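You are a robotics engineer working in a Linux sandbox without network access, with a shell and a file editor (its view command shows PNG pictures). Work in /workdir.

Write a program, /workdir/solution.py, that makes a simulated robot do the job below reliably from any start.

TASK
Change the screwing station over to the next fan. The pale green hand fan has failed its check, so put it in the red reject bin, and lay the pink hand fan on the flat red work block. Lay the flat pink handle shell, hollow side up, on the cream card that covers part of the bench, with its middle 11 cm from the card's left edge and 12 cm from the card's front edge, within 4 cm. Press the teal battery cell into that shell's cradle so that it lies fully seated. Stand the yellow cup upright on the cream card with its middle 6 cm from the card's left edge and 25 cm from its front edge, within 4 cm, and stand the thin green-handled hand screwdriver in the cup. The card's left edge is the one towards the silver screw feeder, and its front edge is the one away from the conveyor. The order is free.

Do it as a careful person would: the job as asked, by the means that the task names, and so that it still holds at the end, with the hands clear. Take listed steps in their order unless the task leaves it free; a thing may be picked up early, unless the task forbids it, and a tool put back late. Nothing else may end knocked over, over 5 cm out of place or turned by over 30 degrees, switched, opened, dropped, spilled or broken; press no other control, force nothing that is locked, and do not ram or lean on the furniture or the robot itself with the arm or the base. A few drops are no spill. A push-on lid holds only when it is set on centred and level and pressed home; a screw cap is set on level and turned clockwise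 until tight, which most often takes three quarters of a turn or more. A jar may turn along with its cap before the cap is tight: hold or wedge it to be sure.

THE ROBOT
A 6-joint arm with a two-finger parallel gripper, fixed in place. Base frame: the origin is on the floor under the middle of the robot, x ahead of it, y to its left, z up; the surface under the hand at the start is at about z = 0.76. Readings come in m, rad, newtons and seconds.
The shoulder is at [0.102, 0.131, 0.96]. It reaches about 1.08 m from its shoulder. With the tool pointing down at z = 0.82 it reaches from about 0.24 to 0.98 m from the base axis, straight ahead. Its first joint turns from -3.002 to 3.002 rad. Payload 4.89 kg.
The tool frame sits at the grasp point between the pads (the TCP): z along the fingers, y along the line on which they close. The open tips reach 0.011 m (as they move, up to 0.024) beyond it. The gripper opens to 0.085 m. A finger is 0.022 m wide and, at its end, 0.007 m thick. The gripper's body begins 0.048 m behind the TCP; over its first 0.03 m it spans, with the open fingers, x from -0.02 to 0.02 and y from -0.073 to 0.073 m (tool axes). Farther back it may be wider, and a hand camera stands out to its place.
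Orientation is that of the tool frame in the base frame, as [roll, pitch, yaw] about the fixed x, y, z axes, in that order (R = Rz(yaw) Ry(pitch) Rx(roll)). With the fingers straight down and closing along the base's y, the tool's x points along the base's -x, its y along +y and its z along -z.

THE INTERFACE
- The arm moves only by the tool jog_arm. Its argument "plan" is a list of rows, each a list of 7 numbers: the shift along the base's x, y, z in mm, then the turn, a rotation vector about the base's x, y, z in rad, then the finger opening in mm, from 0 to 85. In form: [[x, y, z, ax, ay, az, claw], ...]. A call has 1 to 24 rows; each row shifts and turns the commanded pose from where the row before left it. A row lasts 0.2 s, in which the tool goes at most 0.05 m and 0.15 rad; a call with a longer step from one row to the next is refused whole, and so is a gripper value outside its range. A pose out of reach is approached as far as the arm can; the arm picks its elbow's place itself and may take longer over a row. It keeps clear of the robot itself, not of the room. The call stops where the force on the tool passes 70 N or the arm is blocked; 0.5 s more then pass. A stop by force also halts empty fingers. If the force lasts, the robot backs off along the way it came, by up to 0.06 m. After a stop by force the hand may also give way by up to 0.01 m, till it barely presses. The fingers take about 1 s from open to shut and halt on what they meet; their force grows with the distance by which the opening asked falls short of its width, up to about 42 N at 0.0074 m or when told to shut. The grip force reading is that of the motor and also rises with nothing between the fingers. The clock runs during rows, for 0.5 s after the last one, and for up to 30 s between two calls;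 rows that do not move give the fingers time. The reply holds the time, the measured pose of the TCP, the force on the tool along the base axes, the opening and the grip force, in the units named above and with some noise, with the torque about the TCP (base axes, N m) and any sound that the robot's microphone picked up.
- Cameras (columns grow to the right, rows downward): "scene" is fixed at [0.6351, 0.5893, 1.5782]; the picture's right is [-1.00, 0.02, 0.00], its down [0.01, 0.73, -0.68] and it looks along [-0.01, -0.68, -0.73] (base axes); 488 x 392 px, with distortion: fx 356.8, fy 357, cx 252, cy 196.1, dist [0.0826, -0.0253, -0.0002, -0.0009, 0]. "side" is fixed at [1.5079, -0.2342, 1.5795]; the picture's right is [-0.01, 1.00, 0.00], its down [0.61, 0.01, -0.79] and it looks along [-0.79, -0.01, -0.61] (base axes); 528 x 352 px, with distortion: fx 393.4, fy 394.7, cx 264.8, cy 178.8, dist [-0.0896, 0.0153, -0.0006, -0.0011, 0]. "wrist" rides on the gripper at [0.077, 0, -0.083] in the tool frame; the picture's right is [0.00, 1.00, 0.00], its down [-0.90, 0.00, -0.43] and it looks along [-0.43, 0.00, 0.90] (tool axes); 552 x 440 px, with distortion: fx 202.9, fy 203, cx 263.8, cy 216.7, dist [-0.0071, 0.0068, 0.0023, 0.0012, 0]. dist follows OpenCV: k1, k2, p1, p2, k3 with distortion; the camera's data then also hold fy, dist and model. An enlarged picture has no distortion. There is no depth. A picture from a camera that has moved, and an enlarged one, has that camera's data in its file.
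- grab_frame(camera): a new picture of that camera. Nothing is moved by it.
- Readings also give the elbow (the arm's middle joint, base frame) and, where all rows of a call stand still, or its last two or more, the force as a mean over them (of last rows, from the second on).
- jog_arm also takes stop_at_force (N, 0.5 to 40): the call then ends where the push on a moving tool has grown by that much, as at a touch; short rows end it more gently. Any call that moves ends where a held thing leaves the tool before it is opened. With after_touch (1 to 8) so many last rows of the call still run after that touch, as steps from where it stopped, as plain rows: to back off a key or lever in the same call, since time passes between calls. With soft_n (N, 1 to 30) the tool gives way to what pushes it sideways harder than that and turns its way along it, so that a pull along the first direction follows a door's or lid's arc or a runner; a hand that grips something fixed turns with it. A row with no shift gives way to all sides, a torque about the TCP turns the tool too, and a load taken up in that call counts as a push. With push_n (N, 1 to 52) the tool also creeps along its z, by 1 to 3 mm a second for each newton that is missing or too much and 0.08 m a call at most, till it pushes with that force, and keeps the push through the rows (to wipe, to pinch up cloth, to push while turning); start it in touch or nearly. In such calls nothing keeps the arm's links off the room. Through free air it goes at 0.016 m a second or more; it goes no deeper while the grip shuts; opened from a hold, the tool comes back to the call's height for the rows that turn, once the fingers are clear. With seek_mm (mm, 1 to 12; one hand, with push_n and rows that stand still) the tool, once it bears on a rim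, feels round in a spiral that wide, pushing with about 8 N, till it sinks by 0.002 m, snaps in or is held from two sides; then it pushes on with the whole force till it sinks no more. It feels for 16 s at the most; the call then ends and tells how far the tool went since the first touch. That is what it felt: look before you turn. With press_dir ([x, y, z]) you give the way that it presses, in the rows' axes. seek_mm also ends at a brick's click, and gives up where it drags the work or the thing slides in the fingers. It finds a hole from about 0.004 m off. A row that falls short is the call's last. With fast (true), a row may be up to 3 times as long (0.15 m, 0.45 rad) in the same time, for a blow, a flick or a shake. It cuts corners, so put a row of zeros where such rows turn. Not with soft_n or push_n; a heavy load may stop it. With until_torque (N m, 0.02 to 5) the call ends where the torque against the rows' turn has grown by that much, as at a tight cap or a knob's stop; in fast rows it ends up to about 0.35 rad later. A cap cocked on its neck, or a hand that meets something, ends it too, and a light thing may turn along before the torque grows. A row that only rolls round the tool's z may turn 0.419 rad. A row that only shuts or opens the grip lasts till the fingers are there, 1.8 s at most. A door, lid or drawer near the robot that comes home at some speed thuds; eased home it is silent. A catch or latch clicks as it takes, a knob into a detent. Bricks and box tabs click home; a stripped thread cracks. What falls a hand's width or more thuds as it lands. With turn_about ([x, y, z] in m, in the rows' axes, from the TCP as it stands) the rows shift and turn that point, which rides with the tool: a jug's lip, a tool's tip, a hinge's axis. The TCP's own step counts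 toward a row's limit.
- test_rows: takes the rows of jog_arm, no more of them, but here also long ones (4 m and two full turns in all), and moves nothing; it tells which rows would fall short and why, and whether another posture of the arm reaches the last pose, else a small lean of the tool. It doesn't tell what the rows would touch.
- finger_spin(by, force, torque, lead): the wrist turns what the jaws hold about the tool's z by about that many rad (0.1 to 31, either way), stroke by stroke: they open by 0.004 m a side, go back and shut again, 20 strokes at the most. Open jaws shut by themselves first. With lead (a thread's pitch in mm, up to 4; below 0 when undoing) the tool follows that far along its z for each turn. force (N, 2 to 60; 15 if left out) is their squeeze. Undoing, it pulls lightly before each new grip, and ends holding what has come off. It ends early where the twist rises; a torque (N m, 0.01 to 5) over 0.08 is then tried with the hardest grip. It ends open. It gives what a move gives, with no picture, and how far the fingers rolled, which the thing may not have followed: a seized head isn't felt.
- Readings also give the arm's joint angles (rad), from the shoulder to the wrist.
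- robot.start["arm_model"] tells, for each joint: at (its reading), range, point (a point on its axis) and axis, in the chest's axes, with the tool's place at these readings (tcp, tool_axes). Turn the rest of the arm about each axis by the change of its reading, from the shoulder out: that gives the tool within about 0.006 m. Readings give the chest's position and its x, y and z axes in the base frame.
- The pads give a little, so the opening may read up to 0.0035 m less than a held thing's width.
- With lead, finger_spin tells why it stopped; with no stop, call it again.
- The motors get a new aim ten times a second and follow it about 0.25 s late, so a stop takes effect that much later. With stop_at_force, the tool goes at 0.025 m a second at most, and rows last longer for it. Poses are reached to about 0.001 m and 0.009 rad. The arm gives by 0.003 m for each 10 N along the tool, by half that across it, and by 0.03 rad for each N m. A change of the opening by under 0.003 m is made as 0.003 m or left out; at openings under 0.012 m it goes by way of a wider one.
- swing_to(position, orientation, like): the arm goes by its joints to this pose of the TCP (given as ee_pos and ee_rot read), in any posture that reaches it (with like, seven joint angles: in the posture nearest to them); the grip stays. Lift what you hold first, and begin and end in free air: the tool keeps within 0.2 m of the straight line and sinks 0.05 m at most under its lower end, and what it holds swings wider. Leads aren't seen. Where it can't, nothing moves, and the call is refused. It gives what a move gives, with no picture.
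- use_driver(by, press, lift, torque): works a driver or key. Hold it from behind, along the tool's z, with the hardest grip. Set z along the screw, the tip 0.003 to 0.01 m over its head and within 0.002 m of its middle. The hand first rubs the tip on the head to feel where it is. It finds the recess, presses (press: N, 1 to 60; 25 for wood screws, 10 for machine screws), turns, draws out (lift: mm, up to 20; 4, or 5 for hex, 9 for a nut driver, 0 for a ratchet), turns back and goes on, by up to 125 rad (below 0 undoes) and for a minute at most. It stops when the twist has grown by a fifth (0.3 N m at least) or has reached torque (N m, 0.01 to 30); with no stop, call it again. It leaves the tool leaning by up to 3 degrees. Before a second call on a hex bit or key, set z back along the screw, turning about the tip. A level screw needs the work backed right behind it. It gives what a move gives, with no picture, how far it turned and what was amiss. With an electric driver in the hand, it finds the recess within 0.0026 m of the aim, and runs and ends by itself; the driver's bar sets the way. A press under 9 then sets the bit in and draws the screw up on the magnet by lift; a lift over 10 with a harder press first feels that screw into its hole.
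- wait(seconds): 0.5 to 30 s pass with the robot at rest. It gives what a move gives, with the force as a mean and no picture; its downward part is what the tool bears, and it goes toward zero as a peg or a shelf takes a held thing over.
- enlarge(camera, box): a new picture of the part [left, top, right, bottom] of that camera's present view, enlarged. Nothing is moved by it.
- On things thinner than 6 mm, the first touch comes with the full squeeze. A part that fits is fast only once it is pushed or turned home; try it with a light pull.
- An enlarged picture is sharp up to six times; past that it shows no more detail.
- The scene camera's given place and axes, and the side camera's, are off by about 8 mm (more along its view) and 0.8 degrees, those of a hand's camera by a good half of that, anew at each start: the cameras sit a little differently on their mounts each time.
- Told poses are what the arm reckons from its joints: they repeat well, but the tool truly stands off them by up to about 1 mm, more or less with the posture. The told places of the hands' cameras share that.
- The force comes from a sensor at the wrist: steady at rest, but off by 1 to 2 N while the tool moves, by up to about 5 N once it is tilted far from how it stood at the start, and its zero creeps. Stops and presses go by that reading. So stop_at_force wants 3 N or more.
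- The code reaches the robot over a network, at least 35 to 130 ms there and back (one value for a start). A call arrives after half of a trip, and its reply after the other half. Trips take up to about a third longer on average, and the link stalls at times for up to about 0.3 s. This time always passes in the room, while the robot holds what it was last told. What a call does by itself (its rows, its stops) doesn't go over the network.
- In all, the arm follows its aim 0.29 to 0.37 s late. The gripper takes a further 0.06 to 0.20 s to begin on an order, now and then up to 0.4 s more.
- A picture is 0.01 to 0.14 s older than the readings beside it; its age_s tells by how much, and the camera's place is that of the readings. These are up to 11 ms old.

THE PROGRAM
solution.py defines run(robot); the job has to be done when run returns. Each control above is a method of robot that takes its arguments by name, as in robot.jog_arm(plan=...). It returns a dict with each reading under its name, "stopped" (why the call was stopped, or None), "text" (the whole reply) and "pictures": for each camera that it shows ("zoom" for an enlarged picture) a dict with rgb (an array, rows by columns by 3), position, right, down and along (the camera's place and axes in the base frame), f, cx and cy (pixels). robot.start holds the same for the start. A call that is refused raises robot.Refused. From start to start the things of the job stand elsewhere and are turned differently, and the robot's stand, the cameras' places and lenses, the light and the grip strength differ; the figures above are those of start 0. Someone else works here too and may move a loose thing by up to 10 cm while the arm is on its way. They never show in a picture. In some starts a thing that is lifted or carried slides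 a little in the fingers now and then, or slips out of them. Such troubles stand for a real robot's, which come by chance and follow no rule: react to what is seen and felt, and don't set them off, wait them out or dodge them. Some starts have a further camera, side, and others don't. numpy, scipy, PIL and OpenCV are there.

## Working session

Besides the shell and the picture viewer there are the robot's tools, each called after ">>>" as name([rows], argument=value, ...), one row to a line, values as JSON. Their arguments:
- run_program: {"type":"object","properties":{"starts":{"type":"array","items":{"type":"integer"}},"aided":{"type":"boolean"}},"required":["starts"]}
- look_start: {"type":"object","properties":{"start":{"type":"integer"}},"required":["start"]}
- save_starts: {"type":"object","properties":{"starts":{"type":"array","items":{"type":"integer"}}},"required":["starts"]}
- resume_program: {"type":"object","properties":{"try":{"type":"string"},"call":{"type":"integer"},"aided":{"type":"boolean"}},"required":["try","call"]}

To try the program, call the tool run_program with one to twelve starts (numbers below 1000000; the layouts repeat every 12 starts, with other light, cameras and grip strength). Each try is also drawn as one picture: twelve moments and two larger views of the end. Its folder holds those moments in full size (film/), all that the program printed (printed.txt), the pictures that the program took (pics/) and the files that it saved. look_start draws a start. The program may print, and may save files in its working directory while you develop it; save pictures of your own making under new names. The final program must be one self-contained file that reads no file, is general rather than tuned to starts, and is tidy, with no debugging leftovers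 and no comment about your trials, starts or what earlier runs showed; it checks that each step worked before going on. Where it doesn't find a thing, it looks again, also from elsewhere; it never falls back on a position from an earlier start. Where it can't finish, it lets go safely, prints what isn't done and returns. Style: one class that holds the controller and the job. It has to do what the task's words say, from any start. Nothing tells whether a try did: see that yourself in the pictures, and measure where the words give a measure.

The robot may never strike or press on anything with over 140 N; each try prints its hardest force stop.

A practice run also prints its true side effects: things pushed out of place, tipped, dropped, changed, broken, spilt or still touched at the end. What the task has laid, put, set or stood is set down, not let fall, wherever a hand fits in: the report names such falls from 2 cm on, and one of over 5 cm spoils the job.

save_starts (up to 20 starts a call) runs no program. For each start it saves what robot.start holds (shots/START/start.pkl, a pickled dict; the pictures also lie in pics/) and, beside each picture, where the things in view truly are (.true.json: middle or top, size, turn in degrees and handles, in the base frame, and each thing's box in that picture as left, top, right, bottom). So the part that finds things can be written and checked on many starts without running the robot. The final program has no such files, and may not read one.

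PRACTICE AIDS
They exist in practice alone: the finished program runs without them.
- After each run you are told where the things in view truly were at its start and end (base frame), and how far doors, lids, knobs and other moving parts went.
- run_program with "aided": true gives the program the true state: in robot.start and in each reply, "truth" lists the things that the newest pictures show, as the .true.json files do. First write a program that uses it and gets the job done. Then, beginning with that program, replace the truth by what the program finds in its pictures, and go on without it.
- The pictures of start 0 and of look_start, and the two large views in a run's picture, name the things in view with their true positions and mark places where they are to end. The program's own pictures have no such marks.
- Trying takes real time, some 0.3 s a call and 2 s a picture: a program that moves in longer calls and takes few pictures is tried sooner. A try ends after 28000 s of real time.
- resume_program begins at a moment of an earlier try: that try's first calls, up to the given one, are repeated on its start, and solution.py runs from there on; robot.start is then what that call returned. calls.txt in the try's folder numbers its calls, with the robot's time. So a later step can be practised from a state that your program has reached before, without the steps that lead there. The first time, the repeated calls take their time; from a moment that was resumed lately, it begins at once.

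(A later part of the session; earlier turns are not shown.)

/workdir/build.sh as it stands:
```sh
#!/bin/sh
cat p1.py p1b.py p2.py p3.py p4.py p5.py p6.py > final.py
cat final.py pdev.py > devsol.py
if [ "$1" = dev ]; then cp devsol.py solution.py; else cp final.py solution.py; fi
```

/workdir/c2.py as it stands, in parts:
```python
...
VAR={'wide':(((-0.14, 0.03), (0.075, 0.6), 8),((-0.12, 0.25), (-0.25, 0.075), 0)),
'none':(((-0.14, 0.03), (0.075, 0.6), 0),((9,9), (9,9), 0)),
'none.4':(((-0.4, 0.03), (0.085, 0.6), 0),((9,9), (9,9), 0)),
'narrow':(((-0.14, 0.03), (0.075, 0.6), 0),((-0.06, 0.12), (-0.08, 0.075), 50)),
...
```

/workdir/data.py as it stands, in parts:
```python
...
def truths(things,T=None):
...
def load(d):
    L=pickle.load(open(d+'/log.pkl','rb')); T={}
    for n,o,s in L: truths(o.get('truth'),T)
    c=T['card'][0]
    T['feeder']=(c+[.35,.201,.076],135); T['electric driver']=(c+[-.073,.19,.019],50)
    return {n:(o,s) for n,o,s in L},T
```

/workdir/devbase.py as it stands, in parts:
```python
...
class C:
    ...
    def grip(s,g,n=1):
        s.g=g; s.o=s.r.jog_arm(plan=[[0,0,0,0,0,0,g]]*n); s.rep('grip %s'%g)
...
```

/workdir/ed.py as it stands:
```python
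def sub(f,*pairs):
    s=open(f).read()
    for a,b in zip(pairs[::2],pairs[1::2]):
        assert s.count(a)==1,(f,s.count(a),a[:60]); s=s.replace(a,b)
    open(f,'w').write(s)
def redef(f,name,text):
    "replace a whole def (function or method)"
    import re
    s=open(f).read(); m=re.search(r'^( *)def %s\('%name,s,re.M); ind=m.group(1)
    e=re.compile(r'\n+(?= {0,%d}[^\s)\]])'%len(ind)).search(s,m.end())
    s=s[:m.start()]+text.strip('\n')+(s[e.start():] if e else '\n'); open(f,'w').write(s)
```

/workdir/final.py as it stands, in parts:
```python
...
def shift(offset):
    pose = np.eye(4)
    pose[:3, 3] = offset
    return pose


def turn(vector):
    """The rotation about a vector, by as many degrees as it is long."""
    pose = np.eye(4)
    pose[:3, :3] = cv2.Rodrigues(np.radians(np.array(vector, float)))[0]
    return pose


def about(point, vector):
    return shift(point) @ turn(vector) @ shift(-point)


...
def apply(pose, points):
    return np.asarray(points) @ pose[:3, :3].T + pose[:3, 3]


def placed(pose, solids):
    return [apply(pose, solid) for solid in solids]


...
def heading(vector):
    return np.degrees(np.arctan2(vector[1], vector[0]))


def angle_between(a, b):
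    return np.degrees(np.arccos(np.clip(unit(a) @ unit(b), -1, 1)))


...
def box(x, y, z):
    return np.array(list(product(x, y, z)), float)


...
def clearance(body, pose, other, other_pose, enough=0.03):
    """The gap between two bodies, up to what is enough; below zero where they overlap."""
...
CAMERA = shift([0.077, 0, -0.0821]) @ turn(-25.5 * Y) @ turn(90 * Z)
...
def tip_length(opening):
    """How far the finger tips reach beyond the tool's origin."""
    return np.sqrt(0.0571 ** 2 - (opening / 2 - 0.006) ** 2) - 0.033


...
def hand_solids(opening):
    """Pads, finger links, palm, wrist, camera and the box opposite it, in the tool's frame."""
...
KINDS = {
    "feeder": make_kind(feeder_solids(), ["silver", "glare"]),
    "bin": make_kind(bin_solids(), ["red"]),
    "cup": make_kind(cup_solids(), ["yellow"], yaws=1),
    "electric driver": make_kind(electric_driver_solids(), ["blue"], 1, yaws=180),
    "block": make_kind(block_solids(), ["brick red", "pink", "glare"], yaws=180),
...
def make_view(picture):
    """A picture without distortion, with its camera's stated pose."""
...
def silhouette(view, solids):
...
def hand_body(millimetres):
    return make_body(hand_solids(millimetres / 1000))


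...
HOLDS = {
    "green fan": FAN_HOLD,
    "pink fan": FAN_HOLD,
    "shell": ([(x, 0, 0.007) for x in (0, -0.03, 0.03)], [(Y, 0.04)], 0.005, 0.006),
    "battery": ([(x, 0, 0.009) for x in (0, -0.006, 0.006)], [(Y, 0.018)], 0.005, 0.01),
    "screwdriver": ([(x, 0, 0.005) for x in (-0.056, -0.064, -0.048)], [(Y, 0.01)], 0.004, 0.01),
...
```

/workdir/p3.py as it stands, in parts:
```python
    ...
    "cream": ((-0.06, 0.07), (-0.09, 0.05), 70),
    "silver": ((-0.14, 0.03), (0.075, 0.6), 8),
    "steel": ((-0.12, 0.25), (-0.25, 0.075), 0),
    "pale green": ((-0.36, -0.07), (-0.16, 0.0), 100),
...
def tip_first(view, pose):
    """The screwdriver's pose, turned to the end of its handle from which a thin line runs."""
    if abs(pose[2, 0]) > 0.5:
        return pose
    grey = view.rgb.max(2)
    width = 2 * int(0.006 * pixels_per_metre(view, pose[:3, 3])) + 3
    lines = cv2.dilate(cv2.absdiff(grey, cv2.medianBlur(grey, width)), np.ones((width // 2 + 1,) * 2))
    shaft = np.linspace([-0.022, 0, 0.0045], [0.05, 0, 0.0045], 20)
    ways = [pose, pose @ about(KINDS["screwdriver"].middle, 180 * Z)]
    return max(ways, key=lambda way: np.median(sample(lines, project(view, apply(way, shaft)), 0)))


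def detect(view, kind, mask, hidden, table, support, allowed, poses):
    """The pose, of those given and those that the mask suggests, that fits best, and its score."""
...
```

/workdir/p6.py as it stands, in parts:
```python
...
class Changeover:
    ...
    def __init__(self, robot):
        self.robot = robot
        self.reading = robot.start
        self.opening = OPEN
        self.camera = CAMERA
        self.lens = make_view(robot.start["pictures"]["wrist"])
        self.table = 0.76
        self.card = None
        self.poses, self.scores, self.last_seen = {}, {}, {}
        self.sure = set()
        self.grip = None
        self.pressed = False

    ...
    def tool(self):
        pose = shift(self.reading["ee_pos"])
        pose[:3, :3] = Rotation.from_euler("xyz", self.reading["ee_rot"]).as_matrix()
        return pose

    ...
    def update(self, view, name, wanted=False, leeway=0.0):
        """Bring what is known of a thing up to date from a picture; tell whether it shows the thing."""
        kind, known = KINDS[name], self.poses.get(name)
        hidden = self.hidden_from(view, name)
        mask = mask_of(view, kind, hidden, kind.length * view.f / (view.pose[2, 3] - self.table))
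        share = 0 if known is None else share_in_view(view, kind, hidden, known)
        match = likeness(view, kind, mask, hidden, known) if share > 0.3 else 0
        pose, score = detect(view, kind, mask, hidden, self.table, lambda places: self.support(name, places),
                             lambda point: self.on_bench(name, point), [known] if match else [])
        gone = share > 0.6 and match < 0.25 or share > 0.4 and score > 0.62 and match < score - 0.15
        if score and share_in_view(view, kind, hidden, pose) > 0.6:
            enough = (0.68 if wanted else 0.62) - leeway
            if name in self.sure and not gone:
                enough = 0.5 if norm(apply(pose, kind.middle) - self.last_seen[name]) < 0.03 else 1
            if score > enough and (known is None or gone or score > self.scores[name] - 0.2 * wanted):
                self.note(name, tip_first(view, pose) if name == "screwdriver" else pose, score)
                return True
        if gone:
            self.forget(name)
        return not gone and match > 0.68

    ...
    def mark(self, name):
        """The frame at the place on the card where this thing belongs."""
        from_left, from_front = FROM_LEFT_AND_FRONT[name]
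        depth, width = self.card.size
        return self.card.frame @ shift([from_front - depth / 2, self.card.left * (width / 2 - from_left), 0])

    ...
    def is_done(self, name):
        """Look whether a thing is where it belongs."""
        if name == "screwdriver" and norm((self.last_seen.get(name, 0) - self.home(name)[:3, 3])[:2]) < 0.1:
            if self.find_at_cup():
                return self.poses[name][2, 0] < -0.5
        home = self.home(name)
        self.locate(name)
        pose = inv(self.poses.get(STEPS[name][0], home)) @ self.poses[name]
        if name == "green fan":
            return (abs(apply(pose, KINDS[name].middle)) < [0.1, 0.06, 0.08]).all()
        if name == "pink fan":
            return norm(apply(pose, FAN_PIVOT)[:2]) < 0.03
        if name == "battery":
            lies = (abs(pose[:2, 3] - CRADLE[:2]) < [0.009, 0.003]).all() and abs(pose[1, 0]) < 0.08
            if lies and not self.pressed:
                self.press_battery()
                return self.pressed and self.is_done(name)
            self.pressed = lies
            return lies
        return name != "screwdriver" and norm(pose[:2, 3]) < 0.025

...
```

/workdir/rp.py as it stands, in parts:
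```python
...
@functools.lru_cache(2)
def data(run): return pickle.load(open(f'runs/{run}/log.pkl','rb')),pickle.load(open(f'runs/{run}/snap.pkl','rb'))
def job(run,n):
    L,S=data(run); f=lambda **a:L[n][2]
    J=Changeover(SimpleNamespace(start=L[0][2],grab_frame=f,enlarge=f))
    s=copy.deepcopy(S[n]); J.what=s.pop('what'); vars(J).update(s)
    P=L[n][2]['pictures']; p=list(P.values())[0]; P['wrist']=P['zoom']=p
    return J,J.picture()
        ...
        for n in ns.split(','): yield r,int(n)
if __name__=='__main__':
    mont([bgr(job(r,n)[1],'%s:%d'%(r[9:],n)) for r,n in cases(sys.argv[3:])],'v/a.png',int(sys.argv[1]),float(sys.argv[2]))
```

```bash
cd /workdir && export OMP_NUM_THREADS=1 && df -h . | tail -1 && python - <<'E'
from ed import *
sub('p3.py','''(0.075, 0.6), 8),
    "steel": ((-0.12, 0.25), (-0.25, 0.075), 0),''','''(0.075, 0.6), 0),
    "steel": ((-0.06, 0.12), (-0.08, 0.075), 50),''')
sub('p6.py','''        pose, score = detect(view, kind, mask, hidden, self.table, lambda''','''        if name in self.sure and not wanted and (match > 0.68 or share < 0.4):
            return match > 0.68
        pose, score = detect(view, kind, mask, hidden, self.table, lambda''')
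E
cat > pdev.py <<'E'


# ================= DEV ONLY
import pickle, time, traceback, copy
CAP=330
NAMES={'finished hand fan':'green fan','screwless hand fan':'pink fan','handle shell':'shell','battery cell':'battery','screw cup':'cup','small screwdriver':'screwdriver','reject bin':'bin','red work block':'block','electric screwdriver':'electric driver','screw feeder':'feeder'}
class Capped(Exception): pass
class Proxy:
    def __init__(s,r): s.r=r; s.start=r.start; s.Refused=r.Refused; s.log=[('start',{},s.pack(r.start))]; s.t=0; s.lines=[]; s.T={}; s.snap={}; s.job=None; s.H=None; s.louds=0
    def pack(s,o):
        o=dict(o)
        if o.get('pictures'): o['pictures']={k:{**p,'rgb':cv2.imencode('.jpg',np.ascontiguousarray(p['rgb'],np.uint8)[...,::-1],[cv2.IMWRITE_JPEG_QUALITY,98,cv2.IMWRITE_JPEG_SAMPLING_FACTOR,cv2.IMWRITE_JPEG_SAMPLING_FACTOR_444])[1]} for k,p in o['pictures'].items()}
        return o
    def note(s,*a,loud=False):
        t='%3d %6.1f '%(len(s.log)-1,s.t)+' '.join(str(x) for x in a); s.lines.append(t)
        if loud:
            s.louds+=1
            if s.louds<5: print(t[:110])
    def __getattr__(s,k):
        def f(**a):
            if len(s.log)>CAP: raise Capped()
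            o=getattr(s.r,k)(**a); s.log.append((k,a,s.pack(o))); s.t=o.get('time_s',s.t); g=s.job and s.job.grip
            if k=='jog_arm': s.note('   jog',len(a['plan']),{q:v for q,v in a.items() if q!='plan'} or '',o['ee_pos'],'F',o['wrist_force'],'g',round(a['plan'][-1][6],1),o['grip_width'],o['grip_force'],(o['stopped'] or '')[:50],'REACH' if any('out of reach' in q for q in o) else '')
            if o.get('heard'): s.note('HEARD',o['heard'])
            for t in o.get('truth') or []:
                if t['name'] in NAMES and 'centre' in t and (t['centre'][1]>-.7 or t['name']!='finished hand fan'):
                    n=NAMES[t['name']]; d=norm(np.subtract(s.T.get(n,t['centre']),t['centre']))
                    if g and g.name==n and 'ee_pos' in o:
                        h=(np.subtract(t['centre'],o['ee_pos'])@Rotation.from_euler('xyz',o['ee_rot']).as_matrix()*1000).round(1)
                        s.note('   held',n,t['centre'],t['yaw'],t.get('tilt'),h,'SLID %s'%(h-s.H[1]).round(1) if s.H and s.H[0] is g and norm(h-s.H[1])>2 else ''); s.H=(g,h)
                    elif n not in s.T or d>.0015: s.note('   truth',n,t['centre'],t['yaw'],t.get('tilt'),'MOVED %.0f'%(1000*d) if d>.008 else '')
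                    s.T[n]=t['centre']
            return o
        return f
def ps(p): return '(%.4f %.4f %.4f y%.1f p%.0f t%.0f)'%(*p[:3,3],heading(p[:3,0]),np.degrees(np.arcsin(np.clip(-p[2,0],-1,1))),angle_between(p[:3,2],Z))
class Dev(Changeover):
    def picture(s,points=None):
        v=super().picture(points)
        s.robot.snap[len(s.robot.log)-1]=copy.deepcopy({**{k:q for k,q in vars(s).items() if k not in('robot','lens','reading')},'what':'pic','reading':{k:q for k,q in s.reading.items() if k!='pictures'}})
        return v
    def update(s,view,name,wanted=False,leeway=0.0):
        old=s.poses.get(name); r=super().update(view,name,wanted,leeway); new=s.poses.get(name)
        if new is not old or wanted: s.robot.note('  see' if not wanted else '  SEE',name,r,'LOST' if new is None else ps(new)+' %.2f'%s.scores[name]+(' kept' if new is old else '' if old is None else ' d%.1f'%(1000*norm((new-old)[:3,3]))))
        return r
    def check_load(s):
        h=s.grip.held; s.dbg=''; r=super().check_load(); d=s.grip.held@inv(h)
        s.robot.note('  load',s.grip.name,r,(1000*d[:3,3]).round(1),round(np.degrees(np.arctan2(d[0,2],d[0,0])),1),s.dbg)
        return r
    def plan(s,c,g):
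        t=time.process_time(); r=super().plan(c,g); s.robot.note('  plan',r[0].name,'grip',ps(r[0].tool),'%.1f'%r[0].cost,'put',ps(r[1]),'thing',ps(r[1]@r[0].held),'%.1fs'%(time.process_time()-t)); return r
    def calibrate_camera(s):
        super().calibrate_camera(); d=inv(CAMERA)@s.camera; s.robot.note('camera',(d[:3,3]*1000).round(1),(Rotation.from_matrix(d[:3,:3]).as_rotvec()*1000).round(1))
    def survey(s): super().survey(); s.robot.note('table',round(s.table,4),'marks',ps(s.mark('shell')),ps(s.mark('cup')),s.card.size)
    def is_done(s,n):
        r=super().is_done(n); s.robot.note('is_done',n,r); return r
    def find_at_cup(s):
        s.dbg=''; r=super().find_at_cup(); s.robot.note('find_at_cup',r,s.dbg); return r
    def recover(s):
        s.robot.note('TROUBLE',traceback.format_exc().strip().split('\n')[-1].split(': ',1)[-1],loud=True); return super().recover()
for _n in('pick','put','let_go','locate','press_battery'):
    def _w(s,*a,_n=_n):
        s.robot.note(_n,*[x for x in a if isinstance(x,str)]); return getattr(Changeover,_n)(s,*a)
    setattr(Dev,_n,_w)
def run(robot,save=True):
    p=Proxy(robot)
    try: p.job=Dev(p); p.job.run()
    except Capped: print('CAPPED')
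    except Exception: p.note('CRASH',traceback.format_exc()); print(traceback.format_exc()[-400:])
    p.note('end cpu %.0f'%time.process_time())
    if save: pickle.dump(p.log,open('log.pkl','wb')); pickle.dump(p.snap,open('snap.pkl','wb')); open('notes.txt','w').write('\n'.join(p.lines)+'\n')
    return p
E
python - <<'E'
from ed import *
sub('rp.py',"def data(run): return pickle.load(open(f'runs/{run}/log.pkl','rb')),pickle.load(open(f'runs/{run}/snap.pkl','rb'))",
"""def data(run):
    L=pickle.load(open(f'runs/{run}/log.pkl','rb'))
    for _,_,o in L:
        for p in (o.get('pictures') or {}).values():
            if p['rgb'].ndim<3: p['rgb']=cv2.imdecode(p['rgb'],1)[...,::-1]
    return L,pickle.load(open(f'runs/{run}/snap.pkl','rb'))""")
E
./build.sh dev; python -m pyflakes final.py 2>&1 | head; cat > fake.py <<'E'
"smoke test: ideal arm, flat-shaded pictures"
from devsol import *
import json,glob,sys
from data import truths
COL={'feeder':(140,145,162),'bin':(150,40,45),'cup':(200,170,50),'electric driver':(30,130,170),'block':(180,100,85),'green fan':(170,210,200),'pink fan':(220,180,195),'battery':(30,150,150),'screwdriver':(30,140,90),'shell':(220,180,195)}
class Fake:
    class Refused(Exception): pass
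    def __init__(s,n):
        s.start=o=pickle.load(open(f'shots/{n}/start.pkl','rb')); T={}
        for f in glob.glob(f'shots/{n}/pics/*.true.json'):
            j=json.load(open(f)); truths(j if isinstance(j,list) else j['things'],T)
        c=T['card'][0]; T['feeder']=(c+[.35,.201,.076],135); T['electric driver']=(c+[-.073,.19,.019],50); T.setdefault('block',(c+[.233,.375,0],-132))
        s.P={k:shift([*T[k][0][:2],.79 if k=='green fan' else .76])@turn(T[k][1]*Z)@KINDS[k].rests[k=='pink fan'] for k in KINDS}
        s.B=shift([*c[:2],.76])@turn(-45*Z); s.tool=shift(o['ee_pos']); s.tool[:3,:3]=Rotation.from_euler('xyz',o['ee_rot']).as_matrix(); s.w=.085; s.held=None; s.t=0; s.job=None
    def jog_arm(s,plan,stop_at_force=None,push_n=None):
        stop=None; assert 1<=len(plan)<=24
        for r in plan:
            assert norm(r[:3])<=50 and norm(r[3:6])<=.15 and 0<=r[6]<=85,r
            t=s.tool.copy(); t[:3,3]+=np.array(r[:3])/1000; t[:3,:3]=Rotation.from_rotvec(r[3:6]).as_matrix()@t[:3,:3]; s.tool=t; s.t+=.2; w=r[6]/1000
            if s.held and w>s.w: 
                k=s.held[0]; s.held=None
                if k=='green fan': s.P[k]=shift([*s.P[k][:2,3],.764])@turn(heading(s.P[k][:3,0])*Z)@KINDS[k].rests[1]
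                if k=='screwdriver': s.P[k]=s.P[k]@about(np.array([.0775,0,.0045]),-8*Y)
            if not s.held:
                for k in HOLDS:
                    if w<HOLDS[k][1][0][1]<s.w and min(norm(apply(s.P[k],HOLDS[k][0])-t[:3,3],axis=1))<.025: s.held=(k,inv(t)@s.P[k]); w=HOLDS[k][1][0][1]
                s.w=w
            if s.held:
                k=s.held[0]; s.P[k]=t@s.held[1]; gap=apply(s.P[k],KINDS[k].body.corners)[:,2].min()-.76-{'green fan':.004,'pink fan':.03,'battery':.002,'screwdriver':.004}.get(k,0)
            else: gap=t[2,3]-tip_length(s.w)-.76-.02*(s.w<.01 and norm((t-s.P['battery'])[:2,3])<.02)
            for o in s.P:
                if not(s.held and o==s.held[0]) and not stop_at_force and norm(r[:2])>3:
                    c=min([clearance(hand_body(round(1000*s.w)),t,KINDS[o].body,s.P[o])]+([clearance(KINDS[k].body,s.P[k],KINDS[o].body,s.P[o])] if s.held else []))
                    if c<.012: print('CLOSE',o,s.held and s.held[0],round(c,3),t[:3,3].round(3))
            if stop_at_force and gap<0: stop='stopped: force'; s.tool[2,3]-=gap; break
        return dict(time_s=s.t,ee_pos=s.tool[:3,3].round(4).tolist(),ee_rot=Rotation.from_matrix(s.tool[:3,:3]).as_euler('xyz').tolist(),wrist_force=[0,0,0],ft_torque=[0,0,0],grip_width=s.w,grip_force=0,stopped=stop)
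    def enlarge(s,camera,box): return {'pictures':{'zoom':s.draw(box)}}
    def grab_frame(s,camera): return {'pictures':{'wrist':s.draw([0,0,552,440])}}
    def draw(s,b):
        k=min(552/(b[2]-b[0]),440/(b[3]-b[1])); c=s.tool@CAMERA
        p=dict(rgb=np.zeros((440,552,3),np.uint8),position=c[:3,3],right=c[:3,0],down=c[:3,1],along=c[:3,2],f=203*k,cx=276+(264-(b[0]+b[2])/2)*k,cy=220+(217-(b[1]+b[3])/2)*k)
        v=make_view(p); im=p['rgb']; im[:]=(60,78,80)
        def flat(x,y,col):
            X_,Y_=np.linspace(*x,6),np.linspace(*y,14)
            im[silhouette(v,[q for i in range(5) for j in range(13) for q in [apply(s.B,box(X_[i:i+2],Y_[j:j+2],[0]))] if apply(v.inverse,q)[:,2].min()>.01])]=col
        flat((-.55,-.2),(-1,1.4),(40,40,42)); flat((.26,.45),(-1,1.4),(25,90,60)); flat((-.2,.23),(-.36,.22),(190,190,190))
        for k in sorted(s.P,key=lambda k:(bool(s.held) and k==s.held[0],['block','bin','shell','battery','electric driver','feeder','cup','screwdriver','green fan','pink fan'].index(k))):
            if k=='screwdriver': im[silhouette(v,placed(s.P[k],KINDS[k].body.solids))]=150
            im[silhouette(v,placed(s.P[k],KINDS[k].shown))]=COL[k]
        im[silhouette(v,placed(s.tool,hand_solids(s.w)[:-1]))]=25
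        return p
if __name__=='__main__':
    for n in sys.argv[1].split(','):
        p=run(Fake(n),False); open('o%s.txt'%n,'w').write('\n'.join(p.lines)); print(n,p.lines[-1],[l for l in p.lines if 'marks' in l])
E
time (python fake.py 0 & python fake.py 2; wait)
```

```text
/dev/vda        252G  2.1G   80G   3% /
python3.13: No module named pyflakes
0 153  175.2 end cpu 28 [' 22   28.4 table 0.76 marks (0.6371 -0.4526 0.7600 y-45.0 p-0 t0) (0.7644 -0.5092 0.7600 y-45.0 p-0 t0) [0.43133515 0.57982761]']
2 157  189.2 end cpu 29 [' 24   28.6 table 0.76 marks (0.6721 -0.4876 0.7600 y-45.0 p-0 t0) (0.7994 -0.5442 0.7600 y-45.0 p-0 t0) [0.43133515 0.57982761]']
real	0m29.221s
user	0m57.483s
sys	0m0.242s
```

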